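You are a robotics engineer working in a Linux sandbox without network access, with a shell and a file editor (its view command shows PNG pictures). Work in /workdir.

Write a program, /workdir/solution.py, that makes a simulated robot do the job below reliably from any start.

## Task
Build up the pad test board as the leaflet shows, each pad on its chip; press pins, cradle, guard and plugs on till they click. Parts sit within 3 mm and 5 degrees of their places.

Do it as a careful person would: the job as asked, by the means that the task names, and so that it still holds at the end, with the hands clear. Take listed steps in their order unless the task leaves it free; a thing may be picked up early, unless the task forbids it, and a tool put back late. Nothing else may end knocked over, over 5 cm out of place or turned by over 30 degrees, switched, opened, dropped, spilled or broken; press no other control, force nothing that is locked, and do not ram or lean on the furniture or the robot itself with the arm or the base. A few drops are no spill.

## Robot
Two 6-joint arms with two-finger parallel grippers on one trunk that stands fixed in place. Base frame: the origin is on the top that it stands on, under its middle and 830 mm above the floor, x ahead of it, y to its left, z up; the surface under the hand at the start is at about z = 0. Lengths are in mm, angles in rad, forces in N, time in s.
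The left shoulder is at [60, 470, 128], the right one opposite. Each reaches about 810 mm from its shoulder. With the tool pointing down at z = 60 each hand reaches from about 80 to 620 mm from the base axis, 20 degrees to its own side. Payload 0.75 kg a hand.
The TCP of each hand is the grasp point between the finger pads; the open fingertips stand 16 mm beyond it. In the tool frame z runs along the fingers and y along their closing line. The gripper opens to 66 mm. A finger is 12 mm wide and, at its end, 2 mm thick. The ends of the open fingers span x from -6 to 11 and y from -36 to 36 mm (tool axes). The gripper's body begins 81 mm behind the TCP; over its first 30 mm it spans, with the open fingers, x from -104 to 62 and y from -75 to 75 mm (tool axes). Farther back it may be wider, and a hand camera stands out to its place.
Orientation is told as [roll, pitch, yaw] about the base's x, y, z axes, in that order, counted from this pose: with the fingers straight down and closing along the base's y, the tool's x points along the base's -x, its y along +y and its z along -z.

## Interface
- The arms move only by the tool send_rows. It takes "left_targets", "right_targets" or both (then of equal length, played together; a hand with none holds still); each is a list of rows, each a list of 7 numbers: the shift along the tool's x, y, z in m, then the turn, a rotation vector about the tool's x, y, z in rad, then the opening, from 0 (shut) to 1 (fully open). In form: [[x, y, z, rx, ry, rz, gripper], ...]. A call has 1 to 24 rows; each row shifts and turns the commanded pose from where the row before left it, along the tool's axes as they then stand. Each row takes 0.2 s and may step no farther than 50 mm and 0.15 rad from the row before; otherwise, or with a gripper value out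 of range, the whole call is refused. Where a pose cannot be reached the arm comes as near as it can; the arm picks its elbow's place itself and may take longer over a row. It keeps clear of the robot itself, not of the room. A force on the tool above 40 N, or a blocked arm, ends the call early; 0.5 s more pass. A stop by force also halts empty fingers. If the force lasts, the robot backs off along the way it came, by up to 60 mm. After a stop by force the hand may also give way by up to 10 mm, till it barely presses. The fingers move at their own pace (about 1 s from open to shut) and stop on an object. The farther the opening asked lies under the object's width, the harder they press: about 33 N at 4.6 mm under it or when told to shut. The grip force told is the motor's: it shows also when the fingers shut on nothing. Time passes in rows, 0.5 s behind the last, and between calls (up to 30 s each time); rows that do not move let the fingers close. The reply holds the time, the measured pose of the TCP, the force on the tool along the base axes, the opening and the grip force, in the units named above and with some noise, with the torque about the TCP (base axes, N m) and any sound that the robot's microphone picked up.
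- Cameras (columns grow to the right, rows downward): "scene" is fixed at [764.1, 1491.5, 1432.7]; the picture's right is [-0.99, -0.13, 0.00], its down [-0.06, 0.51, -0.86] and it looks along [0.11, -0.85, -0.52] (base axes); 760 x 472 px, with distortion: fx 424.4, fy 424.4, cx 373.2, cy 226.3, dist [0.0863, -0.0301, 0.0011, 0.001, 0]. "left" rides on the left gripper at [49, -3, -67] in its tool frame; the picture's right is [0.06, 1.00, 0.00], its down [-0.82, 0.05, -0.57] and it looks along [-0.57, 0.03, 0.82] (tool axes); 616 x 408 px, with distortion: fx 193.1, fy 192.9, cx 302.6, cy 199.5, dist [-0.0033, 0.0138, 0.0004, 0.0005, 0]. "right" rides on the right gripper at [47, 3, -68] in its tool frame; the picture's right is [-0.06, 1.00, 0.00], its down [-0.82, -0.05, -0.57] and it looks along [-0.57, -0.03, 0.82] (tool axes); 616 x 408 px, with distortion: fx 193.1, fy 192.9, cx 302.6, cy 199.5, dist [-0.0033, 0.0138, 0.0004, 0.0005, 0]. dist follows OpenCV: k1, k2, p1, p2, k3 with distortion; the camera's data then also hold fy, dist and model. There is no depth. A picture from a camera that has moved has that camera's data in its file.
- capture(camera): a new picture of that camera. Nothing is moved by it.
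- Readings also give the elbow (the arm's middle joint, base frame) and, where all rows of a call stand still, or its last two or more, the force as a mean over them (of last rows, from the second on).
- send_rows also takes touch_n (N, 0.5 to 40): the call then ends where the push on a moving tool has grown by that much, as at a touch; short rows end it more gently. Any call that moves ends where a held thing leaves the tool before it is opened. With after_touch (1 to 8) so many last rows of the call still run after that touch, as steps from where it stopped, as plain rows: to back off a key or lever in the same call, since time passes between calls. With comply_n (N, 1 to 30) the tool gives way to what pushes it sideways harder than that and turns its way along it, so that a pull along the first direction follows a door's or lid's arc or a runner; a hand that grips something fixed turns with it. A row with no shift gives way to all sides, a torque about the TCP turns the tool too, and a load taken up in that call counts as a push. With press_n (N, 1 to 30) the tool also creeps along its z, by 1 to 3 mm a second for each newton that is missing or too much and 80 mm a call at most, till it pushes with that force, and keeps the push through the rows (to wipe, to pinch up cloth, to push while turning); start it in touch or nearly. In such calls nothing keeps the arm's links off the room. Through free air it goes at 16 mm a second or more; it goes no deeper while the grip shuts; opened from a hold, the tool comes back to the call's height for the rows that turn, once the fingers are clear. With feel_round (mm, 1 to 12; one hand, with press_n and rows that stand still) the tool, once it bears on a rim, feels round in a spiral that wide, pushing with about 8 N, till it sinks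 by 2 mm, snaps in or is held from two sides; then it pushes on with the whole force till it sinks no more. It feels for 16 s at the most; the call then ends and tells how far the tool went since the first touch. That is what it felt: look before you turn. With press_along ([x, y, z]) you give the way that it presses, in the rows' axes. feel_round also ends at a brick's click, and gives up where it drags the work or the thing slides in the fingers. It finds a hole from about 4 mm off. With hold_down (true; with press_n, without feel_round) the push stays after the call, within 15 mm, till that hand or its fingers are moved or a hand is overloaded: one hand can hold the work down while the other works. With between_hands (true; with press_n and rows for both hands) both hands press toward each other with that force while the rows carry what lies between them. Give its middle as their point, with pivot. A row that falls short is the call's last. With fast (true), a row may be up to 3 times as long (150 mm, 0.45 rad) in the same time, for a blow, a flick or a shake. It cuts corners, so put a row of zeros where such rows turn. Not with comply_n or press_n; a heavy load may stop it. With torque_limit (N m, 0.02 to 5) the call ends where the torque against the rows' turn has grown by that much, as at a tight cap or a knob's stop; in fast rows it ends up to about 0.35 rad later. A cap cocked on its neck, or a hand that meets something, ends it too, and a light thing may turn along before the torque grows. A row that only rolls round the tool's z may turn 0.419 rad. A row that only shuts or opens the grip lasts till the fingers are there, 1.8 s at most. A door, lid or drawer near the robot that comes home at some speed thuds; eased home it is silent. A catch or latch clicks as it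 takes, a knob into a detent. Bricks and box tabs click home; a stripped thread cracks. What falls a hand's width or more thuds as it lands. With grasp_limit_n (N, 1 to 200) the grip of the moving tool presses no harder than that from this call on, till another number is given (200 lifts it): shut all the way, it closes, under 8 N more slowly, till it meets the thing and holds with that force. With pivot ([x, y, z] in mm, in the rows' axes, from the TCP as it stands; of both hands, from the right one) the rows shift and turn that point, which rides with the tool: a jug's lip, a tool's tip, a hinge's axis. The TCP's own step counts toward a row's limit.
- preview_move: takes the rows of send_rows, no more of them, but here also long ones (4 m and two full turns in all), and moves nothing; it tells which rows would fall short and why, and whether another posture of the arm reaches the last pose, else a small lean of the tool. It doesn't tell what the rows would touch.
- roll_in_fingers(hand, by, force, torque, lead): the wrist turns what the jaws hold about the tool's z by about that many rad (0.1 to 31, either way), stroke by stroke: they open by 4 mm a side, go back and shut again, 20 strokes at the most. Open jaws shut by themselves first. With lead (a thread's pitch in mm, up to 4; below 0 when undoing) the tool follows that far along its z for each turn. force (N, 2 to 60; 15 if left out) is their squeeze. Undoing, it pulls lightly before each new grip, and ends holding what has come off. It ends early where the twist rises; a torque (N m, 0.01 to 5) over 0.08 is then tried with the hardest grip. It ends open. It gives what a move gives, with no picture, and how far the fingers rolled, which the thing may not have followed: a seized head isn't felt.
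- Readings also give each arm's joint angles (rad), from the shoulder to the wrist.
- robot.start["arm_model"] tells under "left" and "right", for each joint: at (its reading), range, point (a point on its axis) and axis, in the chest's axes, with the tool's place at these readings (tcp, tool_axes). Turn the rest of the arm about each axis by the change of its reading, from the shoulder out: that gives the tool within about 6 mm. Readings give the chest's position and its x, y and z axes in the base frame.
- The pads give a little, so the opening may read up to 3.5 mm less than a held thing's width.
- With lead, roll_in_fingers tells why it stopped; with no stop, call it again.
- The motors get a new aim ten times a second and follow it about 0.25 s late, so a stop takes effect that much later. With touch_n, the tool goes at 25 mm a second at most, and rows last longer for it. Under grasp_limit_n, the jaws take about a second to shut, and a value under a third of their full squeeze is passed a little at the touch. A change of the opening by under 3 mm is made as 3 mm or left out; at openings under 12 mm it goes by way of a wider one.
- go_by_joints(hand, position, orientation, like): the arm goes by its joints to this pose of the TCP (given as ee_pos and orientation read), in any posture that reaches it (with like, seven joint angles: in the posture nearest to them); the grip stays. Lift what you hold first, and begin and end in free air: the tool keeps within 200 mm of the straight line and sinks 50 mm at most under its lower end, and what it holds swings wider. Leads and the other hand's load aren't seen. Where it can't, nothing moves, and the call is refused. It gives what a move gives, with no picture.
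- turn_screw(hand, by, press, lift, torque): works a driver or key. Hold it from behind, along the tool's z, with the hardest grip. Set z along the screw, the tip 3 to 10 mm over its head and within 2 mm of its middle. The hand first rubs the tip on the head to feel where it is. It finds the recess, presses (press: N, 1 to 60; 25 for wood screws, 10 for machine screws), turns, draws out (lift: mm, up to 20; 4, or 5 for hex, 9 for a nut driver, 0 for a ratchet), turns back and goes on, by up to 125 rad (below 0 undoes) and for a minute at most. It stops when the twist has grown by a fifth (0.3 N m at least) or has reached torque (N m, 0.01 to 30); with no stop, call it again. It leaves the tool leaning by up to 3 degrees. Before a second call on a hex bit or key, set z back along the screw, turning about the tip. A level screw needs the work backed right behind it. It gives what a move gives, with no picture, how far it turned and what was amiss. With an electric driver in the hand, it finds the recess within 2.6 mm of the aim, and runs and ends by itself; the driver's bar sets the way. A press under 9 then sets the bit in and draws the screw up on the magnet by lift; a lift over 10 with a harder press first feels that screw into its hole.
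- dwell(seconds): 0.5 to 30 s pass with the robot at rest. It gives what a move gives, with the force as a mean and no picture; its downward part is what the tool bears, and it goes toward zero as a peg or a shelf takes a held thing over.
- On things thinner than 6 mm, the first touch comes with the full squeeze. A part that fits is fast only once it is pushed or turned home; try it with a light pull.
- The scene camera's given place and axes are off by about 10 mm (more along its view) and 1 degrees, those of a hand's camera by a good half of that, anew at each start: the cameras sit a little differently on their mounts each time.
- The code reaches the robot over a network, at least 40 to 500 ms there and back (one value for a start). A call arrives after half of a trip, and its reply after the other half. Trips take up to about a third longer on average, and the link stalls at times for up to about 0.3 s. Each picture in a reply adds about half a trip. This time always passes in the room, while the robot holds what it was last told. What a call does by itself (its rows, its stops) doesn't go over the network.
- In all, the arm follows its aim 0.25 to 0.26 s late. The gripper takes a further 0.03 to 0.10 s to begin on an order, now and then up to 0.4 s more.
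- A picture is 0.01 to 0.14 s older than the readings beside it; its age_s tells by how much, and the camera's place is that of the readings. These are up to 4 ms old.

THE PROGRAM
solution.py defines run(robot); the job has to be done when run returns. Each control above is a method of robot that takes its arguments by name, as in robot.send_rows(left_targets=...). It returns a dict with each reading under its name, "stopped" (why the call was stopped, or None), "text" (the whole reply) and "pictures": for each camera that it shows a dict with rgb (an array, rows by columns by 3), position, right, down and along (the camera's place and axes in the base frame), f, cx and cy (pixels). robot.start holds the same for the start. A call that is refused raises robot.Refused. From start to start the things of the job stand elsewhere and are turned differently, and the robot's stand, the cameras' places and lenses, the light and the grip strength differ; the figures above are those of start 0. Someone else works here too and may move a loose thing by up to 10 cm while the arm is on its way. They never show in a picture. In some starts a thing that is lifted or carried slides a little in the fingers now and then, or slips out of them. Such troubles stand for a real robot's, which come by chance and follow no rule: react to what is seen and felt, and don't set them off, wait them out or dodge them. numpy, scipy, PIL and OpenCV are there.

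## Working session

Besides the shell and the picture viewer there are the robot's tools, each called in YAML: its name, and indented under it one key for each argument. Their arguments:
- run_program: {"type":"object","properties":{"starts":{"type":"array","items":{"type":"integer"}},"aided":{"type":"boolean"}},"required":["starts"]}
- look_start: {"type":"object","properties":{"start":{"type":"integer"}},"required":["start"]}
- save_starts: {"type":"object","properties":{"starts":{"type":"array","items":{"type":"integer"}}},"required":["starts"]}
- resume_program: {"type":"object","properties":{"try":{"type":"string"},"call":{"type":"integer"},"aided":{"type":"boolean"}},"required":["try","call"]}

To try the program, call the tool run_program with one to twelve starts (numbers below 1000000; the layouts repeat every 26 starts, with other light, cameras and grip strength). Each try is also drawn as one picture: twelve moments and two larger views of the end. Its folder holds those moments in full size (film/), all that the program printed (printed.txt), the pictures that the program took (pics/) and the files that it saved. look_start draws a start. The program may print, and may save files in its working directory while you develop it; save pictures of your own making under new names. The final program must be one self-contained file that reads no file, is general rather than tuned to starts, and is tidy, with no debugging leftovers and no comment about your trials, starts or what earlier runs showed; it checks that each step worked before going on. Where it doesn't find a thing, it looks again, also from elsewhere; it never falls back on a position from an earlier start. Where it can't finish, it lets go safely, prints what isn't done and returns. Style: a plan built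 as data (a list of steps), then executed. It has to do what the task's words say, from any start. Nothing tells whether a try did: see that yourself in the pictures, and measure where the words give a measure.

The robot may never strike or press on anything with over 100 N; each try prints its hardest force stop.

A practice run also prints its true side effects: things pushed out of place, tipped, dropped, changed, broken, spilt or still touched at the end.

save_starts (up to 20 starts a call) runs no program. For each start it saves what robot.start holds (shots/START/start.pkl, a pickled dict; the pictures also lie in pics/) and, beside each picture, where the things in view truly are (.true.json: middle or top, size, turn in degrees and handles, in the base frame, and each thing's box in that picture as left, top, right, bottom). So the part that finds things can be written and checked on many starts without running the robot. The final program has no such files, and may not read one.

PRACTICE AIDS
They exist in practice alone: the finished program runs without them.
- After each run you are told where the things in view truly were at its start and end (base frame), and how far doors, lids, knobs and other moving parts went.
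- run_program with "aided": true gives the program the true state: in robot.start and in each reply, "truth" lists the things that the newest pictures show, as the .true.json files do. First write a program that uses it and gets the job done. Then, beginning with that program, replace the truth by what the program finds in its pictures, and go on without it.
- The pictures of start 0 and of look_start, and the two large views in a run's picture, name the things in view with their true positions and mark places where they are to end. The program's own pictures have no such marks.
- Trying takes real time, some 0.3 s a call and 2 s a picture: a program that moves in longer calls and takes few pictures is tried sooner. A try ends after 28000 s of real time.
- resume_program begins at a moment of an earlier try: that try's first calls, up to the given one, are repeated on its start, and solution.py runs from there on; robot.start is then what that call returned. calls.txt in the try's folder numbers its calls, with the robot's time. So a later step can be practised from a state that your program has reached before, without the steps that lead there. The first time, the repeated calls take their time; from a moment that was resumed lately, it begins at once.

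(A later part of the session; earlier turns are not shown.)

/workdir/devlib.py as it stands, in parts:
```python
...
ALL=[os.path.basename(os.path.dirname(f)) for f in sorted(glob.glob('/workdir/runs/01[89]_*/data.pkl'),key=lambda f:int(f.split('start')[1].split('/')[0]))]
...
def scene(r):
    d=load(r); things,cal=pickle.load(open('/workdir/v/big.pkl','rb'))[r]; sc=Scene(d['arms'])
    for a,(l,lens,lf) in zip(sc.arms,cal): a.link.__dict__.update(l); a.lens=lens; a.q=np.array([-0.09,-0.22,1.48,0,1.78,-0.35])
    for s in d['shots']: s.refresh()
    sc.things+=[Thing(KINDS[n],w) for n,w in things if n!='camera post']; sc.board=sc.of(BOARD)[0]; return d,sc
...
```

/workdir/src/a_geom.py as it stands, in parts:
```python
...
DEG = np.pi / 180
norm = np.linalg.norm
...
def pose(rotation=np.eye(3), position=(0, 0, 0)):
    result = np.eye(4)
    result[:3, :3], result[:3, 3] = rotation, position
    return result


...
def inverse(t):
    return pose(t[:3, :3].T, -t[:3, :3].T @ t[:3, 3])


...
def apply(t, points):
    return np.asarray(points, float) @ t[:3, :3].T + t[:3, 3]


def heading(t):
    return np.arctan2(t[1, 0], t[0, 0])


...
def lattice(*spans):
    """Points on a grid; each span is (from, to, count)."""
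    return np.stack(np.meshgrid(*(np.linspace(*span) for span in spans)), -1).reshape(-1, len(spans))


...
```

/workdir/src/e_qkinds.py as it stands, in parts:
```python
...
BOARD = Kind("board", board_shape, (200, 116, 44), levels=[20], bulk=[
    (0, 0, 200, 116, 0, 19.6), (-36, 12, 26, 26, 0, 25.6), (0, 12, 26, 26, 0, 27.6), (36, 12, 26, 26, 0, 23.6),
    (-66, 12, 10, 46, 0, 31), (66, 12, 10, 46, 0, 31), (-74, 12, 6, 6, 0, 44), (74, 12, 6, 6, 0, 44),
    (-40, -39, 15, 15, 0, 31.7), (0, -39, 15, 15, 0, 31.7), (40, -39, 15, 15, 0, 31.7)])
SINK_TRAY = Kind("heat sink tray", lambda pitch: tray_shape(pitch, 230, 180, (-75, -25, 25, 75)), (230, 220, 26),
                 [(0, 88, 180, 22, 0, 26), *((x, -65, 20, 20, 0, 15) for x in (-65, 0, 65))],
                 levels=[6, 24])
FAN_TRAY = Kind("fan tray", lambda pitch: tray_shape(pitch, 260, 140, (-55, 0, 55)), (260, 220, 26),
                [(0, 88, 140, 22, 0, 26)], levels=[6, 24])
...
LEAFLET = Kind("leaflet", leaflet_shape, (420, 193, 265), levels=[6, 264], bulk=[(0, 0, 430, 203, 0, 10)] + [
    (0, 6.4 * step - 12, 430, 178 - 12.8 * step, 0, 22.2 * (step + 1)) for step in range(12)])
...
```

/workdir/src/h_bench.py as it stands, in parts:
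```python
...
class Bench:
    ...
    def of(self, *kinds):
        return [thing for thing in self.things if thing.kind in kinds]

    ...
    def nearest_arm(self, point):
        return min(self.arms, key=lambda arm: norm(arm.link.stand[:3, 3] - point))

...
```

```bash
cd /workdir && cat src/e_parts.py src/e_qkinds.py; cat x/lf.py; cat x/dbg0.py x/dbg1.py; cat build.sh
```

```text
# ---------------------------------------------------------------- the parts

def finger_shape(opening):
    shape = Shape(1.2)
    for side in (-1, 1):
        near, far, root, back, shoulder = (np.array(
            [(8.35, -0.1, 16.35), (-1.37, -0.1, 16.38), (-18.1, 4.6, -30), (8.35, 2.04, 16.35),
             (13.6, 13.7, -10)]) + (0, opening / 2, 0)) * (1, side, 1)
        shape.line(near, far).line(far, root).line(back, shoulder)
    return shape


def board_shape(pitch):
    shape = Shape(pitch).box(0, 0, 198.5, 114.3, 0, 17.7, "top").frame(0, 0, 180, 100, 19.6)
    for x, top in ((-36, 25.6), (0, 27.6), (36, 23.6)):
        shape.box(x, 12, 26, 26, 19.6, top, "top")
    for side in (-1, 1):
        for y in (-6, 30):
            shape.rod(side * 66, y, 10.5, 19.6, 31.1, "top sides").ring(side * 66, y, 4.2, 31.1)
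        shape.rod(side * 74, 12, 5.9, 19.6, 40, "sides")
    for x in (-40, 0, 40):
        shape.rod(x, -39, 16, 19.6, 31.7).ring(x, -39, 4.4, 31.7)
    return shape


def pad_shape(pitch, thickness):
    return Shape(pitch).box(0, 0, 23.8, 23.8, 0.1, thickness - 0.1)


def sink_shape(pitch):
    shape = Shape(pitch).box(0, 0, 163.6, 55.6, 0, 6, "top foot")
    for side in (-1, 1):
        shape.ring(side * 74, 0, 6.8, 6).ring(side * 66, -18, 5.2, 6).ring(side * 66, 18, 5.2, 6)
        shape.box(0, side * 24, 89.6, 2.1, 6, 30, "top corners")
    shape.landmarks = len(shape.points)
    for y in range(-18, 19, 6):
        shape.box(0, y, 89.6, 2.1, 6, 30, "top")
    return shape


def cradle_shape(pitch):
    shape = Shape(pitch).frame(0, 0, 97, 57, 23).box(0, 0, 97, 57, 0, 15, "foot")
    for side in (-1, 1):
        shape.frame(side * 22, 0, 41.5, 41.5, 23).frame(side * 22, 0, 41.5, 41.5, 15)
        shape.ring(side * 22, 0, 34, 15)
        shape.box(0, side * 24.6, 97, 7.8, 0, 23, "").box(side * 45.6, 0, 5.8, 57, 0, 23, "")
        shape.line((48.5, side * 28.5, 0), (48.5, side * 28.5, 23))
        shape.line((-48.5, side * 28.5, 0), (-48.5, side * 28.5, 23))
    return shape.box(0, 0, 2.5, 57, 0, 23, "")


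def guard_shape(pitch):
    shape = Shape(pitch).box(0, 0, 92.6, 48.3, 0.3, 15).frame(0, 0, 86.5, 42.5, 15)
    shape.landmarks = len(shape.points)
    for bar in range(-5, 6):
        for side in (-1.2, 1.2):
            shape.line((bar * 7.22 + side, -21, 15), (bar * 7.22 + side, 21, 15))
    return shape


def fan_shape(pitch):
    return Shape(pitch).box(0, 0, 39.5, 39.5, 0.3, 19.8).ring(0, 0, 36.4, 19.8).ring(0, 0, 14.6, 20)


def pin_shape(pitch):
    shape = Shape(0.55 * pitch, 29).cone(0, 0, 1.5, 3.6, 0, 1.8).rod(0, 0, 3.6, 1.8, 15, "sides")
    return shape.rod(0, 0, 9.6, 15.4, 16.9, "foot sides").rod(0, 0, 7, 17, 30, "").rod(0, 0, 13, 30.2, 42)


def plug_shape(pitch):
    shape = Shape(0.55 * pitch, 10).cone(0, 0, 1.5, 3.8, 0, 1.8).rod(0, 0, 3.8, 1.8, 10, "sides")
    return shape.rod(0, 0, 13, 10.2, 32)


def tray_shape(pitch, length, rack, holes):
    shape = Shape(pitch).box(0, 0, length, 220, 0, 8, "top").box(0, 88, rack, 22, 8, 26.5, "top")
    for x in holes:
        shape.ring(x, 88, 4.5, 26.5)
    return shape


def leaflet_shape(pitch):
    shape = Shape(pitch).line((-210, -96, 2), (210, -96, 2)).line((-210, 57, 264), (210, 57, 264))
    for side in (-210, 210):
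        shape.line((side, -96, 2), (side, 57, 264))
    for step in range(12):
        front = -96 + 12.75 * (step + 1)
        shape.box(0, (front + 62) / 2, 420, 62 - front, 0, 22 * (step + 1), "")
    return shape


def sign_shape(pitch):
    shape = Shape(pitch).line((-100, 0, 110), (100, 0, 110))
    for side in (-45, 45):
        shape.line((-100, side, 1), (100, side, 1))
        shape.line((-100, side, 1), (-100, 0, 110)).line((100, side, 1), (100, 0, 110))
    for step in range(4):
        shape.box(0, 0, 200, 67.5 - 21 * step, 0, 27 * (step + 1), "")
    return shape


FINGERTIP = np.array([3.5, 0, 16.4])
# A hold is the tool's pose in a part's frame, with its cost, and its further cost for mounting the part.
Hold = namedtuple("Hold", "pose cost final")


def solids(*boxes):
    """Boxes that a hand must stay out of, each as x, y, length, width, bottom, top."""
    return np.array([[(x - l / 2, y - w / 2, low), (x + l / 2, y + w / 2, high)] for x, y, l, w, low, high in boxes])


def box_holds(top, floors):
    """Ways to hold a block by its sides, the fingertips reaching down to one of the floors."""
    holds = []
    for rank, floor in enumerate(floors):
        for tilt in np.array([0, 8, -8, 16, -16, 24, -24, 32, -32, 40, -40, 48, -48]) * DEG:
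            rotation, middle = DOWNWARD @ turn("y", tilt)[:3, :3], (floor + top) / 2
            tip = middle * UP + rotation[:, 2] * (middle - floor - 4.9 * abs(np.sin(tilt))) / np.cos(tilt)
            holds.append(Hold(pose(rotation, tip - rotation @ FINGERTIP), 2 * tilt ** 2 + 0.5 * rank, 3 * tilt ** 2))
    return holds


def rod_holds(head):
    """Ways to hold a rod by its head, from along its axis to square to it and beyond.

    Only those that leave its tip on the camera's side are good for putting it in."""
    holds = []
    for tilt in (0, 15, 30, 40, 45, 50, 55, 60, 70, 83, 90, 97, 110, 120, 130):
        for signed in {tilt, -tilt}:
            rotation = DOWNWARD @ turn("y", signed * DEG)[:3, :3]
            tip = head * UP + rotation[:, 2] * (3.5 if tilt > 20 else 5)
            holds.append(Hold(pose(rotation, tip - rotation @ FINGERTIP), 0, 0 if signed <= 0 else np.inf))
    return holds


def presses(top):
    """Ways to set the fingertips on the middle of a part's top."""
    holds = []
    for tilt in np.arange(-40, 41, 10) * DEG:
        rotation = DOWNWARD @ turn("y", tilt)[:3, :3]
        edge = FINGERTIP - (4 * np.sign(rotation[2, 0].round(3)), 0, 0)
        holds.append(Hold(pose(rotation, top * UP - rotation @ edge), 4 * tilt ** 2, 0))
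    return holds


class Kind:
    """What all things of one sort share.

    levels are the heights of its plainest edges as it lies; paint is a word or a range of hues with their least
    saturation, which shows at its spots and not at its foils; turns tells how many turns about its upright leave it
    the same; flanks are the heights at which the sides of a rod show well."""

    def __init__(self, name, draw, size, bulk=None, levels=(), paint=None, turns=1, width=0, holds=()):
        self.name, self.size, self.levels, self.paint = name, np.array(size), levels, paint
        self.width, self.holds, self.middle, self.round = width, holds, size[2] / 2 * UP, turns > 4
        self.solids = solids(*(bulk or [(0, 0, size[0], size[1], 0, size[2])]))
        self.turns = np.array([turn("z", 2 * np.pi * k / turns) for k in range(turns)])
        girth = np.sqrt(max(size))
        self.shape, self.sketch = draw(girth / 5), draw(girth / 2.2)
        self.squeeze, self.holes, self.ground, self.flanks = 200, (), 8, ()
        self.rests, self.rise, self.spots, self.foils = [np.eye(4)], 0, [self.middle[None]], []
        self.head = (size[2] - 8) * UP if self.round else self.middle
        self.skin = np.vstack([lattice(*((a, b, int((b - a) / girth) + 2) for a, b in box.T)) for box in self.solids[:9]])


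def on_axis(*groups):
    return [np.outer(heights, UP) for heights in groups]


def pad_kind(name, thickness, paint):
    kind = Kind(name, lambda pitch: pad_shape(pitch, thickness), (24, 24, thickness),
                levels=[14], paint=paint, turns=4, width=24, holds=box_holds(thickness, [0.3 * thickness]))
    kind.rests, kind.rise, kind.squeeze = [np.eye(4), shift(z=8)], 2, 15
    return kind


def plug_kind(name, paint):
    kind = Kind(name, plug_shape, (13, 13, 32), [(0, 0, 12.6, 12.6, 10, 32), (0, 0, 3.8, 3.8, 0, 10)],
                levels=[6], paint=paint, turns=72, width=12.6, holds=rod_holds(23))
    kind.spots, kind.flanks = on_axis((13, 17), (25, 29)), [(2, 4, 6, 8), (12, 18, 24, 30)]
    kind.foils = [lattice((0, 0, 1), *spans) for spans in (
        [(-9, -9, 1), (14, 28, 3)], [(9, 9, 1), (14, 28, 3)], [(-3, 3, 2), (37, 39, 2)], [(-5, 5, 2), (3, 5, 2)])]
    kind.rests = [shift(z=6.4) @ turn("y", 90 * DEG) @ shift(z=-21), shift(z=32) @ turn("y", np.pi)]
    return kind


BOARD = Kind("board", board_shape, (200, 116, 44), levels=[20], bulk=[
    (0, 0, 200, 116, 0, 19.6), (-36, 12, 26, 26, 0, 25.6), (0, 12, 26, 26, 0, 27.6), (36, 12, 26, 26, 0, 23.6),
    (-66, 12, 10, 46, 0, 31), (66, 12, 10, 46, 0, 31), (-74, 12, 6, 6, 0, 44), (74, 12, 6, 6, 0, 44),
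    (-40, -39, 15, 15, 0, 31.7), (0, -39, 15, 15, 0, 31.7), (40, -39, 15, 15, 0, 31.7)])
SINK_TRAY = Kind("heat sink tray", lambda pitch: tray_shape(pitch, 230, 180, (-75, -25, 25, 75)), (230, 220, 26),
                 [(0, 88, 180, 22, 0, 26), *((x, -65, 20, 20, 0, 15) for x in (-65, 0, 65))],
                 levels=[6, 24])
FAN_TRAY = Kind("fan tray", lambda pitch: tray_shape(pitch, 260, 140, (-55, 0, 55)), (260, 220, 26),
                [(0, 88, 140, 22, 0, 26)], levels=[6, 24])
BOARD.ground = 19.6
SINK_TRAY.holes = [(x, 88, 11) for x in (-75, -25, 25, 75)]
FAN_TRAY.holes = [(x, 88, 16.3) for x in (-55, 0, 55)]
LEAFLET = Kind("leaflet", leaflet_shape, (420, 193, 265), levels=[6, 264], bulk=[(0, 0, 430, 203, 0, 10)] + [
    (0, 6.4 * step - 12, 430, 178 - 12.8 * step, 0, 22.2 * (step + 1)) for step in range(12)])
SIGN = Kind("sign", sign_shape, (200, 90, 110), [(0, 0, 220, 110, 0, 60), (0, 0, 220, 65, 0, 120)],
            levels=[6, 110], paint=(20, 62, 0.4), turns=2)
POST = Kind("camera post", Shape, (100, 100, 800), [
    (0, 0, 96, 52, 0, 42), (0, 0, 52, 96, 0, 42), (0, 0, 80, 80, 0, 42), (0, 0, 66, 66, 0, 140), (-30, 0, 120, 60, 90, 800)])

FOOT = Kind("robot's foot", Shape, (260, 260, 14), [(0, 0, 270, 130, 0, 20), (0, 0, 130, 270, 0, 20), (0, 0, 220, 220, 0, 20)])

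BLUE_PAD = pad_kind("blue pad", 6, (178, 225, 0.2))
PINK_PAD = pad_kind("pink pad", 4, (-55, 15, 0.12))
YELLOW_PAD = pad_kind("yellow pad", 8, (36, 66, 0.25))
SINK = Kind("heat sink", sink_shape, (164, 56, 30), [(0, 0, 164, 56, 0, 6), (0, 0, 90, 50, 0, 30)],
            levels=[6, 28], turns=2, width=50, holds=box_holds(30, [9, 16]))
PIN = Kind("pin", pin_shape, (14, 14, 42), [(0, 0, 13, 13, 30, 42), (0, 0, 9, 9, 15, 30), (0, 0, 3.6, 3.6, 0, 15)],
           levels=[6], paint="black", turns=72, width=13, holds=rod_holds(36))
PIN.rests = [shift(z=5.6) @ turn("y", 83 * DEG) @ shift(z=-26), shift(z=42) @ turn("y", np.pi)]
PIN.spots, PIN.foils = on_axis((5, 8, 11, 16), (33, 36, 39)), on_axis(range(19, 28))
PIN.flanks = [(3, 8, 12, 16), (31, 34, 38, 41)]
CRADLE = Kind("cradle", cradle_shape, (97, 57, 23),
              levels=[21], paint=(185, 230, 0.25), turns=2, width=57, holds=box_holds(23, [4, 11]))
CRADLE.spots = [lattice((-45, 45, 3), (-25, 25, 2), (23, 23, 1))]
FAN = Kind("fan", fan_shape, (40, 40, 20), levels=[21], paint="black", turns=4, width=40, holds=box_holds(20, [10]))
FAN.spots, FAN.foils = ([lattice((-far, far, 2), (-far, far, 2), (20, 20, 1))] for far in (16, 3))
GUARD = Kind("guard", guard_shape, (92, 48, 15),
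             levels=[14], turns=2, width=48, holds=box_holds(15, [3.5, 8.5]))
RED_PLUG = plug_kind("red plug", (-18, 10, 0.35))
WHITE_PLUG = plug_kind("white plug", "white")
ORANGE_PLUG = plug_kind("orange plug", (17, 62, 0.35))
PLUGS = RED_PLUG, WHITE_PLUG, ORANGE_PLUG

def _exp(scene):
    leaflet, = scene.of(LEAFLET); arm = scene.nearest_arm(leaflet.pose[:3,3]); make_way(scene, arm)
    find_leaflet(scene, arm)
    for tilt in (0, 27, -27):
        holds=[LEAFLET_HOLD @ turn("z", f) @ turn("y", tilt*DEG*(1 if f==0 else -1)) for f in (0,np.pi)]
        hold=min(holds,key=lambda e:abs(arm.link.solve(leaflet.pose@e)[0][5]))
        q=arm.link.solve(leaflet.pose@hold)[0]; note('tilt',tilt,q,norm(arm.link.chain(q)[1][:2]-arm.link.stand[:2,3]))
        if not within_reach(q,0): continue
        arm.grip(OPEN)
        go(scene, arm, arm.link.solve(leaflet.pose @ hold @ shift(z=-75))[0])
        arm.line(leaflet.pose @ hold, 6)
        arm.settle(leaflet.pose @ hold, FINGERTIP, across=2, tries=3)
        note('before',to_twist(inverse(leaflet.pose)@arm.tool@inverse(hold))/spread(1,1),arm.force)
        arm.grip(0)
        for z in list(range(0,60,7))+list(range(49,-1,-7)):
            ok=arm.line(shift(z=z)@leaflet.pose@hold,8)
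            note(z,ok,to_twist(inverse(leaflet.pose)@arm.tool@inverse(hold))/spread(1,1),leaflet.pose[:3,:3].T@arm.force,leaflet.pose[:3,:3].T@arm.reply[arm.name+'_wrist_torque'],arm.opening)
            if z==56 or not ok: scene.other(arm).robot.capture(camera='scene'); arm.look()
        arm.relax(); arm.grip(OPEN); arm.line(arm.tool @ shift(z=-75), 15)
        find_leaflet(scene, arm)
PLAN[1]=Step('exp',_exp)
ATTEMPTS=1
QUIET=0
import pickle,time,sys,os,traceback
import numpy as np
np.set_printoptions(linewidth=200,suppress=True,precision=2)
class DBG: calls=0; now=0; truth={}; last=None; scene=None; views=[]
def _f(v):
    if isinstance(v,(float,np.floating)): return f'{v:.2f}'
    if isinstance(v,np.ndarray): return '['+' '.join(f'{x:.2f}'.rstrip('0').rstrip('.') if abs(x)<10 else f'{x:.0f}' for x in v.ravel())+']'
    return str(v)
def note(*a): print(f'  #{DBG.calls}',*map(_f,a),flush=True)
def heard(arm,reply):
    for l in reply['text'].split('\n'):
        if l.startswith('heard') or 'out of reach' in l: note('TEXT',arm.name,l[:120])
    if reply.get('stopped'): note('STOPPED',arm.name,str(reply['stopped'])[:140],arm.force)
TN={'heat sink':'heat sink','cradle':'fan cradle','guard':'fan guard','fan':'cooling fan','pin':'push pin','pad':'gap pad','plug':'sensor plug'}
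def check_truth(thing):
    n=thing.kind.name; n=TN.get(n) or TN[n.split()[-1]]; T=[np.array(t['centre']) for t in DBG.truth.get(n,[])]
    if T:
        e=min((thing.centre-t for t in T),key=np.linalg.norm); note('  truth',thing.kind.name,thing.centre,'err',e,'tilt',int(np.degrees(np.arccos(thing.pose[2,2].clip(-1,1)))),'!!!' if np.linalg.norm(e)>8 else '')
def keep(shots,kind,where,prior=None):
    DBG.views.append((DBG.calls,kind,where,[copy.copy(s) for s in shots])); DBG.views[-1][3][0].prior=prior
def trace(arm,*a):
    with open('trace.txt','a') as f: print(f'#{DBG.calls}',*map(_f,a),file=f)


class Spy:
    def __init__(s,robot): s.__dict__['r']=robot
    def __getattr__(s,k):
        f=getattr(s.r,k)
        if k in('start','Refused'): return f
        def g(**a):
            r=f(**a); DBG.calls+=1; DBG.last=r; DBG.now=r.get('time',DBG.now)
            for t in r.get('truth') or []:
                if 'size' in t: DBG.truth[t['name']]=[u for u in DBG.truth.get(t['name'],[]) if norm(np.subtract(u['centre'],t['centre']))>6]+[t]
            return r
        return g
def _shot_state(s):
    d=dict(s.__dict__); d['rgb']=cv2.imencode('.png',d['rgb'])[1]; d.pop('smooth'); d['free']=np.packbits(d['free'],1); d['blockers']=[]; return d
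def _shot_load(s,d):
    s.__dict__.update(d); s.rgb=cv2.imdecode(d['rgb'],1); s.free=np.unpackbits(d['free'],1).astype(bool); s.smooth=cv2.GaussianBlur(s.rgb.astype(np.float32),(0,0),.6)
Shot.__getstate__=_shot_state; Shot.__setstate__=_shot_load
_G=globals()
class _P(pickle.Pickler):
    def persistent_id(s,o):
        if isinstance(o,Spy): return 'robot'
        if isinstance(o,Kind):
            for k,v in _G.items():
                if v is o: return k
        if isinstance(o,type) and _G.get(o.__name__) is o and o.__module__==Arm.__module__: return o.__name__
class _U(pickle.Unpickler):
    robot=None
    def persistent_load(s,k): return _U.robot if k=='robot' else _G[k]
def dump(obj,path):
    with open(path,'wb') as f: _P(f,2).dump(obj)
def undump(path): return _U(open(path,'rb')).load()
def snapshot(scene,tag):
    o=scene.overview; scene.overview=[]
    for a in scene.arms: a.reply={k:v for k,v in a.reply.items() if k!='pictures'}
    dump((scene,DBG.calls),f'state_{tag}.pkl'); scene.overview=o
_carry_out=carry_out
def carry_out(scene,step):
    DBG.scene=scene; k=[i for i,s in enumerate(PLAN+TIDYING) if s is step]
    if k: snapshot(scene,k[0])
    t=time.time(); c=time.process_time(); print(f'== {k} {step.what} call {DBG.calls} t={DBG.now:.0f}',flush=True); ok=_carry_out(scene,step); note('ok' if ok else 'FAILED',f'{time.time()-t:.0f}s cpu {time.process_time()-c:.0f}s'); return ok
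_run=run
def run(robot):
    spy=_U.robot=Spy(robot)
    try:
        if RESUME and robot.start['time']>0:
            for name,step,steps in RESUME:
                f=f'/workdir/runs/{name}/state_{step}.pkl'; scene,DBG.calls=undump(f if os.path.exists(f) else f'/workdir/runs/{name}/state_end.pkl')
                if all(norm(np.subtract(a.reply[a.name+'_ee_pos'],robot.start[a.name+'_ee_pos']))<8 for a in scene.arms): break
            else: raise Exception('no matching state')
            for a in scene.arms: a.__dict__={**dict(strain=np.zeros(6),aim=a.q+sag(a.q),failures=[]),**a.__dict__}
            scene.__dict__={**Scene(scene.arms).__dict__,**scene.__dict__}
            if isinstance(scene.handled,set): scene.handled={}
            scene.assembly.__dict__={**BOARD.__dict__,**scene.assembly.__dict__}
            for k in steps:
                if not carry_out(scene,(PLAN+TIDYING)[k]): break
        else: _run(spy)
    except Exception: print(traceback.format_exc()[-900:])
    finally:
        if DBG.scene: snapshot(DBG.scene,'end')
        if DBG.views: dump(DBG.views,'views.pkl')
    if QUIET: print("-"*1990)
#!/bin/sh
# build.sh            : final solution.py (lines marked #D stripped)
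# build.sh d ["[(run,step,steps),...]"] : debug build; when resumed, goes on from the matching runs/<run>/state_<step>.pkl
cd /workdir
if [ "$1" = d ]; then
  { cat x/dbg0.py; echo "RESUME=${2:-None}; QUIET=${QUIET:-1}"; cat src/*.py x/dbg1.py $EXTRA; } > solution.py
else
  cat src/*.py | grep -v '#D$' > solution.py
fi
python -c "import ast;ast.parse(open('/workdir/solution.py').read())"
```

```bash
cd /workdir && ls runs/056_start2670 runs/056_start2670/pics runs/056_start2670/film | head -80; sed -n 1,60p runs/056_start2670/printed.txt | cut -c1-200; cat devlib.py
```

```text
runs/056_start2670:
calls.txt
film
film.png
pics
printed.txt
solution.py
state_1.pkl
state_end.pkl
trace.txt

runs/056_start2670/film:
00_0s.png
01_23s.png
02_59s.png
03_84s.png
04_118s.png
05_154s.png
06_218s.png
07_277s.png
08_308s.png
09_367s.png
10_438s.png
11_484s.png

runs/056_start2670/pics:
169_left.json
169_left.png
173_left.json
173_left.png
177_left.json
177_left.png
193_scene.json
193_scene.png
195_left.json
195_left.png
197_scene.json
197_scene.png
199_left.json
199_left.png
201_scene.json
201_scene.png
203_left.json
203_left.png
217_left.json
217_left.png
221_left.json
221_left.png
224_left.json
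224_left.png
240_scene.json
240_scene.png
242_left.json
242_left.png
244_scene.json
244_scene.png
246_left.json
246_left.png
248_scene.json
248_scene.png
250_left.json
250_left.png
265_left.json
265_left.png
269_left.json
269_left.png
273_left.json
273_left.png
289_scene.json
289_scene.png
291_left.json
291_left.png
293_scene.json
293_scene.png
295_left.json
295_left.png
307_left.json
307_left.png
312_left.json
312_left.png
== [1] exp call 134 t=0
  #146 leaflet 0.66 729 [-2.31 -1.07 -0.01 -0.03 0 0.44]
  #146 tilt 0 [0.26 -0.99 2.28 0.26 1.42 1.05] 68.68
  #151 before [0.4 -1.86 -0.6 -0.19 0.12 0.02] [-3.7 -0.7 4.9]
  #153 0 True [0.21 0.23 -1.45 0.09 0.03 0.17] [3.01 -4.38 -4.7] [-0.29 -0.09 0.06] 2.60
  #154 7 True [-1.24 3.07 1.22 0.77 0.38 0.15] [-4.86 4.9 -12] [-0.06 -0.26 0.11] 2.60
  #155 14 True [-1.92 3.82 9.32 0.89 0.53 -0.08] [-4.9 3.7 -13] [-0.02 -0.23 0.14] 2.60
  #156 21 True [-0.92 4.08 16 0.71 0.26 0.03] [0.11 -4.38 -9] [0.02 -0.14 0.08] 2.60
  #157 28 True [-2.77 3.81 23 0.88 0.67 0.18] [-2.55 5.74 -14] [-0.12 -0.11 0.04] 2.60
  #158 35 True [-2.63 5.13 28 1.16 0.79 0.23] [-3.08 4.17 -16] [-0.19 -0.19 0.06] 2.60
  #159 42 True [-3.37 13 30 2.08 0.72 -0.03] [-3.43 6.85 -31] [-0.44 -0.11 -0.02] 2.60
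  #160 STOPPED left stopped in row 4 (left hand): the force on the tool passed its limit at 40 N (the readings are from after the stop); the commanded pose is n [-1.6 -2.3 -1.4]
  #160 49 False [-5.38 21 28 4.08 1.2 -0.26] [-2.74 -0.56 -1.4] [-0.01 -0.05 -0.01] 2.90
  #164 STOPPED left stopped in row 4 (left hand): the force on the tool passed its limit at 40 N (the readings are from after the stop); the commanded pose is n [-0.5 2.2 -3.7]
  #164 56 False [-5.76 27 28 4.77 1.36 -0.17] [1.15 1.94 -3.7] [-0.12 0.03 -0.1] 3.10
  #168 STOPPED left stopped in row 4 (left hand): the force on the tool passed its limit at 41 N (the readings are from after the stop); the commanded pose is n [-0.4 1.7 -4.3]
  #168 49 False [-4.54 25 29 4.48 1.24 -0.1] [0.88 1.51 -4.3] [-0.32 -0.16 0.07] 3.10
  #172 42 True [-4.14 18 30 3.29 1.05 -0.34] [0.33 -1.69 -23] [0.46 0.19 -0.07] 2.90
  #173 35 True [-3.8 8.69 30 1.3 0.8 -0.28] [-0.57 -2.63 -7.4] [0.46 0.15 0.01] 2.60
  #174 28 True [-2 -0.02 30 -0.15 0.27 0.25] [3.93 -1.39 3.7] [0.56 0.35 -0.13] 2.60
  #175 21 True [0.73 -2.3 25 -0.71 -0.27 -0.07] [4.83 -3.49 6.4] [0.38 0.26 -0.08] 2.60
  #176 14 True [0.54 -2.99 18 -0.71 -0.15 0.05] [0.58 -3.45 5.2] [0.29 0 0.04] 2.60
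  #177 7 True [0.05 -3.42 11 -0.82 0.11 0.19] [2.12 -5.61 5.8] [0.5 0.06 -0.03] 2.60
  #178 0 True [0.32 -3.81 4.1 -0.99 0 0.31] [5.1 -3.2 4.6] [0.42 0.17 -0.06] 2.60
  #191 leaflet 0.58 810 [2.46 2.1 -0.01 -0.04 -0 0.26]
  #191 tilt 27 [-0.28 -0.73 2.25 0.67 1.83 0.46] 143.72
  #195 before [-1.56 -2.9 1.8 -0.57 -0.03 -0.04] [7.4 4.6 6.1]
  #197 0 True [-2.83 -2.94 1.63 -0.52 0.2 -0.03] [-9.3 4.9 -0.4] [-0.02 -0.06 0.17] 2.60
  #198 7 True [-0.71 4.02 3.14 0.71 0.24 0.1] [-7.15 3.53 -11] [-0.13 -0.19 0.1] 2.60
  #199 14 True [-1.5 4.24 10 0.62 0.39 0.26] [1.13 -3.58 -9.9] [0.13 -0.26 0.18] 2.60
  #200 21 True [-1.24 4.18 18 0.83 0.47 0.16] [-7.27 2.82 -11] [0.08 -0.25 0.19] 2.60
  #201 28 True [-0.18 3.39 25 0.64 0.23 0.32] [0.61 -1.97 -10] [0.15 -0.27 0.17] 2.60
  #202 35 True [0.2 3.74 32 0.78 0.2 0.13] [-7.41 2.54 -13] [-0.02 -0.28 0.17] 2.60
  #203 42 True [-0.17 11 33 1.52 0.19 0.02] [-1.13 0.12 -27] [-0.4 -0.17 0.07] 2.60
  #204 STOPPED left stopped in row 3 (left hand): the force on the tool passed its limit at 40 N (the readings are from after the stop); the commanded pose is n [0.7 1 -4.4]
  #204 49 False [1.98 20 32 3.13 0.19 -0.77] [1.2 0.24 -4.4] [-0.25 0.3 -0.19] 2.90
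  #208 STOPPED left stopped in row 3 (left hand): the force on the tool passed its limit at 44 N (the readings are from after the stop); the commanded pose is n [0.6 0.4 -4.4]
  #208 56 False [5.13 26 32 4.11 -0.33 -0.63] [0.71 -0.13 -4.4] [-0.25 0.3 -0.17] 3.10
  #212 STOPPED left stopped in row 4 (left hand): the force on the tool passed its limit at 40 N (the readings are from after the stop); the commanded pose is n [0.9 1.1 -5.1]
  #212 49 False [8.32 25 32 3.7 -0.51 0.06] [1.41 0.17 -5.1] [-0.26 0.35 -0.16] 3.10
  #216 42 True [7.85 16 33 2.41 -0.55 0.41] [5.76 -1.37 -18] [0.28 -0.13 0] 2.60
  #217 35 True [5.14 5.39 33 0.64 -0.6 0.34] [7.08 -0.42 -3.1] [0.46 0 -0.15] 2.60
  #218 28 True [3.82 -1.17 30 -0.29 -0.48 0.53] [7.2 -2.61 5.2] [0.41 0.13 -0.15] 2.60
  #219 21 True [2.69 -1.06 23 -0.03 -0.31 0.45] [-0.8 1.04 4] [0.14 0.18 -0.11] 2.60
  #220 14 True [4.66 -1.86 17 -0.39 -0.59 0.71] [6.89 -1.34 4.3] [0.21 0.2 -0.2] 2.60
  #221 7 True [2.91 -1.7 10 -0.2 -0.29 0.66] [-0.27 2.75 4.8] [0.2 0.24 -0.16] 2.60
  #222 0 True [3.11 -3.28 2.83 -0.43 -0.48 0.19] [-1.24 1.74 3.2] [0.02 -0.07 0.02] 2.60
  #236 leaflet 0.53 865 [0.65 -1.92 -0.01 -0.03 -0 -0.68]
  #236 tilt -27 [1.43 -0.95 2.33 -0.69 1.64 -0.9] 85.36
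  #240 before [1.55 -0.72 1.49 -0.3 -0.08 -0.03] [-2.6 -6.8 7.8]
  #242 0 True [2.8 -2.03 0.67 -0.46 -0.41 0.14] [4.51 11 0.4] [0.28 0.19 0] 2.60
  #243 7 True [1.17 3.26 2.03 0.78 -0.34 -0.22] [4.4 6.01 -12] [-0.13 0.04 -0.15] 2.60
  #244 14 True [0.95 4.34 9.52 0.9 -0.61 -0.37] [3.01 3.07 -12] [0.07 0.19 -0.15] 2.60
  #245 21 True [0.97 3.77 17 0.64 -0.28 -0.1] [-2.22 -1.35 -10] [-0.05 0.06 -0.14] 2.60
  #246 28 True [1.56 4.22 23 0.89 -0.53 -0.35] [5.21 5.26 -12] [-0.05 0.03 -0.19] 2.60
  #247 35 True [0.7 5.01 31 0.94 -0.36 -0.43] [3.9 4.16 -13] [-0.07 0.13 -0.14] 2.60
  #248 42 True [-2.17 11 31 2.19 -0.21 -0.15] [4.4 3.96 -25] [-0.34 0.12 -0.19] 2.60
  #249 49 True [-6.62 16 32 2.76 0.52 -0.01] [1.07 1.87 -36] [-0.57 -0.08 -0.13] 2.60
  #250 STOPPED left stopped in row 4 (left hand): the force on the tool passed its limit at 40 N (the readings are from after the stop); the commanded pose is n [1.7 -2.9 -2.1]
  #250 56 False [-10 24 31 4.38 0.51 0.07] [-0.74 -3.28 -2.1] [-0.07 -0.17 0.1] 3.10
import glob,os
_src=open('/workdir/x/dbg0.py').read()+'RESUME=None;QUIET=0\n'+''.join(open(f).read() for f in sorted(glob.glob('/workdir/src/*.py')))+open('/workdir/x/dbg1.py').read()
exec(compile(_src,'SRC','exec'))
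import pickle
from dev import zoom,save,pics,camT
def draw(shot,items,sc=3,box=None,grid=0):
    px=[shot.project(apply(w,shot.outline(s,w)[0])) for s,w in items]
    if box is None:
        a=np.vstack(px); 
        if len(a)==0: a=np.array([[0,0],[616,408]])
        box=(max(0,int(a[:,0].min())-15),max(0,int(a[:,1].min())-15),min(616,int(a[:,0].max())+15),min(408,int(a[:,1].max())+15))
    o=zoom(shot.rgb,box,sc,grid)
    for p in px:
        for u,v in p: cv2.circle(o,(int(((u-box[0]+.5)*sc-.5)*8),int(((v-box[1]+.5)*sc-.5)*8)),8,(255,0,255),-1,cv2.LINE_AA,3)
    return o
def fit_params(make,par,free,views,reaches=(4,3,2,1.5,1.5),sigma=None,verbose=True):
    """views: list of [shot,pose]; joint fit of params and per-view poses"""
    par=dict(par)
    for reach in reaches:
        base=make(par); alts=[make({**par,k:par[k]+1e-3}) for k in free]
        J=[];O=[];W=[]; n=len(free)+6*len(views)
        for i,(shot,w) in enumerate(views):
            tc=inverse(shot.camera)@w; eye=inverse(tc)[:3,3]
            pts,tan=base.edges(eye); ok=~base.hides(eye,pts)&shot.shows(shot.pixels(apply(tc,pts)))
            px,nr=shot.normals(tc,pts[ok],tan[ok]); off,st=shot.crossings(px,nr,reach)
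            j=np.zeros((ok.sum(),n))
            for k,a in enumerate(alts):
                q=a.edges(eye)[0]
                if len(q)!=len(pts): continue
                j[:,k]=((shot.pixels(apply(tc,q[ok]))-px)*nr).sum(1)/1e-3
            for k,s in enumerate(np.eye(6)*1e-4): j[:,len(free)+6*i+k]=((shot.pixels(apply(tc@from_twist(s),pts[ok]))-px)*nr).sum(1)/1e-4
            J.append(j);O.append(off);W.append(np.clip((st-.015)/.05,0,1))
        J=np.vstack(J);O=np.concatenate(O);W=np.concatenate(W); x=np.zeros(n)
        D=np.diag(np.r_[np.ones(len(free))*.3,np.tile(1/np.square(spread(30,10) if sigma is None else sigma),len(views))])
        for s in(1,.6,.4,.3,.3):
            w=W/(1+((O-J@x)/max(s*reach,.5))**2)**2; H=J.T@(J*w[:,None])+D; x=np.linalg.solve(H,J.T@(w*O))
        for k,name in enumerate(free): par[name]+=x[k]
        for i,v in enumerate(views): v[1]=v[1]@from_twist(x[len(free)+6*i:][:6])
    sd=np.sqrt(np.diag(np.linalg.inv(H)))*.5
    if verbose: print(' '.join(f'{k}={par[k]:.2f}({sd[i]:.2f})' for i,k in enumerate(free)), 'score',(W*np.exp(-.5*((O-J@x)/.7)**2)).mean())
    return par
def unpack(d):
    s=Shot.__new__(Shot); s.__dict__.update(d); s.smooth=cv2.GaussianBlur(s.rgb.astype(np.float32),(0,0),.6); s.blockers=[]; return s
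def crop(s,P,half,size=300,gamma=.6,upright=True):
    """virtual camera aimed at P, upright"""
    C=s.camera[:3,3]; z=unit(np.array(P)-C); x=unit(np.cross(z,UP)); y=np.cross(z,x); g=np.linspace(-half,half,size)
    X=np.array(P)+g[None,:,None]*x+g[:,None,None]*y
    o=cv2.remap(s.rgb,s.project(X).astype(np.float32),None,cv2.INTER_CUBIC)
    return (255*(o/255.)**gamma).astype(np.uint8)
np.set_printoptions(linewidth=200,suppress=True,precision=2)
class _R: pass
def load(run,calibrated=True):
    d=pickle.load(open(glob.glob(f'/workdir/runs/{run}/data.pkl')[-1],'rb')); r=_R(); r.start=d['start']
    arms={h:Arm(r,h) for h in('left','right')}
    for a,(l,lens,lf) in zip(arms.values(),d['cal']):
        a.lens_fit=lf; a.lens=lf[0]
        if calibrated: a.link.__dict__.update(l); a.lens=lens
    shots=[]
    for l in d['log']:
        a=arms[l['hand']]; a.opening=l['opening']; p=dict(l['picture']); p['rgb']=cv2.imdecode(p['rgb'],1)
        a.q=l['q']; s=Shot(p,a); s.tag=l['tag']; s.at=l.get('at'); s.truth=l['truth']; shots.append(s)
    d['truth']=[t for t in d['truth'] if 'size' in t]; d['arms']=list(arms.values()); d['shots']=shots; d['robot']=r
    return d
def true(d,name): return [t for t in d['truth'] if t['name']==name]
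def ortho(s,W,z,half,res=1,grid=20):
    g=np.arange(-half,half,res); X=np.stack([*np.meshgrid(g,-g),np.full((len(g),)*2,z)],-1); px=s.project(apply(W,X))
    o=cv2.remap(s.rgb,px.astype(np.float32),None,cv2.INTER_CUBIC); o[~s.shows(px,0)]//=3
    if grid:
        for v in np.arange(-(half//grid)*grid,half,grid):
            p=int((v+half)/res); cv2.line(o,(p,0),(p,6),(255,255,0)); cv2.line(o,(0,p),(6,p),(255,255,0))
            if v%(2*grid)==0: cv2.putText(o,str(int(v)),(p-10,18),0,.35,(255,255,0)); cv2.putText(o,str(int(-v)),(8,p+4),0,.35,(255,255,0))
    return o
ALL=[os.path.basename(os.path.dirname(f)) for f in sorted(glob.glob('/workdir/runs/01[89]_*/data.pkl'),key=lambda f:int(f.split('start')[1].split('/')[0]))]
KINDS={k.name:k for k in list(globals().values()) if isinstance(k,Kind)}
def scene(r):
    d=load(r); things,cal=pickle.load(open('/workdir/v/big.pkl','rb'))[r]; sc=Scene(d['arms'])
    for a,(l,lens,lf) in zip(sc.arms,cal): a.link.__dict__.update(l); a.lens=lens; a.q=np.array([-0.09,-0.22,1.48,0,1.78,-0.35])
    for s in d['shots']: s.refresh()
    sc.things+=[Thing(KINDS[n],w) for n,w in things if n!='camera post']; sc.board=sc.of(BOARD)[0]; return d,sc
import json
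def state(run,tag='end'): return undump(f'/workdir/runs/{run}/state_{tag}.pkl')[0]
def run_pics(run): return sorted(glob.glob(f'/workdir/runs/{run}/pics/*_[lr]*.png'),key=lambda f:int(os.path.basename(f).split('_')[0]))
def pic_shot(sc,f,opening=66):
    p=json.load(open(f[:-3]+'json')); p['rgb']=cv2.imread(f)[...,::-1]; a=sc.arms['right' in os.path.basename(f)]; a.opening=opening
    a.q=a.told.solve(camera_pose(p)@inverse(a.mount))[0]; return Shot(p,a)
def why(sc,th,where=None,opening=None,n=3):
    k=th.kind; where=th.pose if where is None else where; lying=k.round and abs(where[2,2])<.95
    tools=upright(k,where)@(k.turns[::12] if lying else k.turns)@np.array([h.pose for h in k.holds])[:,None]
    names=['ground','robot']+[t.kind.name for t in sc.things if t is not th]
    for arm in sc.arms:
        q,r=arm.link.solve(tools); ok=within_reach(q,r)&(tools[...,2,2]<-.45); idx=np.argwhere(ok)
        if not len(idx): print('  ',arm.name,'out of reach',r.min().round()); continue
        room=sc.room(arm,q[ok],opening or k.width+6,[th]); room[:,0]+=2.5
        for i in np.argsort(-room.min(1))[:n]:
            print('  ',arm.name,'hold',idx[i],'lean',int(np.degrees(np.arccos(-tools[tuple(idx[i])][2,2]))),[(names[j],round(float(room[i,j]),1)) for j in np.argsort(room[i])[:3]])
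def planmap(sc,extra=(),pts=(),s=0.55):
    img=np.full((int(1300*s),int(1100*s),3),255,np.uint8); P=lambda p:np.rint(np.c_[(p[:,0]+150)*s,(650-p[:,1])*s]).astype(np.int32)
    for t in list(sc.things)+list(extra):
        B=list(t.kind.solids)+([np.array([-t.kind.size/2,t.kind.size/2])] if 'tray' in t.kind.name else [])
        for b in B: cv2.polylines(img,[cv2.convexHull(P(apply(t.pose,lattice(*((a,c,2) for a,c in b.T)))))],True,(255,0,0) if t in extra else (0,0,0))
    for p in pts: cv2.circle(img,tuple(P(np.array([p]))[0].tolist()),1,(0,160,0),-1)
    return img
```

```bash
cd /workdir && cat > t60.py <<'E'
from devlib import *
rows=[]
for r in ALL:
    d,sc=scene(r)
    lf,=sc.of(LEAFLET); arm=sc.nearest_arm(lf.pose[:3,3]); ax=arm.link.stand[:3,3]*(1,1,0)
    loc=apply(inverse(lf.pose),ax)
    if norm(loc[:2])>400: print(r,'far',loc); continue
    # gap from front edge to trays
    out=[]
    for t in sc.of(SINK_TRAY,FAN_TRAY,BOARD):
        c=apply(inverse(lf.pose)@t.pose,t.kind.size*lattice((-.5,.5,12),(-.5,.5,12),(0,0,1)))
        c=c[np.abs(c[:,0])<215]
        if len(c): out.append((t.kind.name[:4],int(-96-c[:,1].max())))
    post=apply(inverse(lf.pose),(0,0,0))
    print(r,arm.name,'axis in leaflet',loc[:2].round(),'head',round(heading(lf.pose)/DEG),out,'post',post[:2].round())
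E
python t60.py; python - <<'E'
import cv2,numpy as np
a=cv2.imread('/workdir/runs/056_start2670/pics/193_scene.png'); print(a.shape)
b=cv2.imread('/workdir/runs/056_start2670/film/02_59s.png'); print(b.shape)
cv2.imwrite('/workdir/v/a.png',cv2.resize(a,None,fx=2,fy=2,interpolation=cv2.INTER_CUBIC))
E
```

```text
018_start0 right axis in leaflet [ 13. 245.] head 147 [('boar', 138), ('heat', 47), ('fan ', 100)] post [ 319. -115.]
019_start1 right axis in leaflet [  4. 245.] head 143 [('boar', 49), ('fan ', 106)] post [336. -90.]
019_start2 far [-362.18 -469.26   -0.02]
019_start4 left axis in leaflet [-48. 262.] head 33 [('boar', 79), ('heat', 96), ('fan ', 20)] post [-356.  -99.]
019_start5 left axis in leaflet [ 15. 251.] head 42 [('boar', 168), ('heat', 69), ('fan ', 55)] post [-345.  -58.]
019_start7 far [-384.21 -488.53   -0.01]
019_start8 right axis in leaflet [ 88. 214.] head 152 [('boar', 61), ('fan ', 116)] post [ 360. -172.]
019_start9 left axis in leaflet [ -5. 236.] head 40 [('boar', 121), ('heat', 94), ('fan ', 70)] post [-353.  -82.]
019_start10 left axis in leaflet [ 63. 230.] head 38 [('boar', 81), ('heat', 68), ('fan ', 18)] post [-278. -103.]
019_start11 left axis in leaflet [ 33. 247.] head 38 [('boar', 71), ('heat', 142), ('fan ', 53)] post [-304.  -87.]
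019_start12 right axis in leaflet [-101.  225.] head 131 [('boar', 112), ('heat', 84), ('fan ', 72)] post [296. -36.]
018_start13 left axis in leaflet [ 89. 236.] head 45 [('boar', 139), ('heat', 87), ('fan ', 74)] post [-285.  -53.]
018_start14 far [-352.52 -556.59   -0.04]
018_start15 left axis in leaflet [-41. 272.] head 44 [('boar', 60), ('fan ', 48)] post [-411.  -22.]
018_start17 left axis in leaflet [ 21. 258.] head 50 [('boar', 65), ('fan ', 62)] post [-378.    3.]
018_start19 far [-546.33 -388.93    0.01]
018_start20 left axis in leaflet [-43. 249.] head 46 [('boar', 62), ('heat', 128), ('fan ', 74)] post [-424.  -31.]
018_start21 left axis in leaflet [  6. 292.] head 46 [('boar', 99), ('fan ', 30)] post [-373.    9.]
018_start23 left axis in leaflet [ 34. 265.] head 36 [('boar', 111), ('heat', 107)] post [-292.  -82.]
018_start24 left axis in leaflet [123. 242.] head 52 [('boar', 62), ('heat', 52), ('fan ', 126)] post [-281.   -1.]
018_start25 left axis in leaflet [ 16. 270.] head 33 [('boar', 114), ('heat', 93), ('fan ', 29)] post [-294.  -90.]
019_start32 right axis in leaflet [-10. 227.] head 135 [('boar', 133), ('heat', 58), ('fan ', 45)] post [363. -63.]
018_start42 right axis in leaflet [-61. 209.] head 134 [('boar', 130), ('heat', 40), ('fan ', 51)] post [316. -73.]
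(472, 760, 3)
(400, 640, 3)
```

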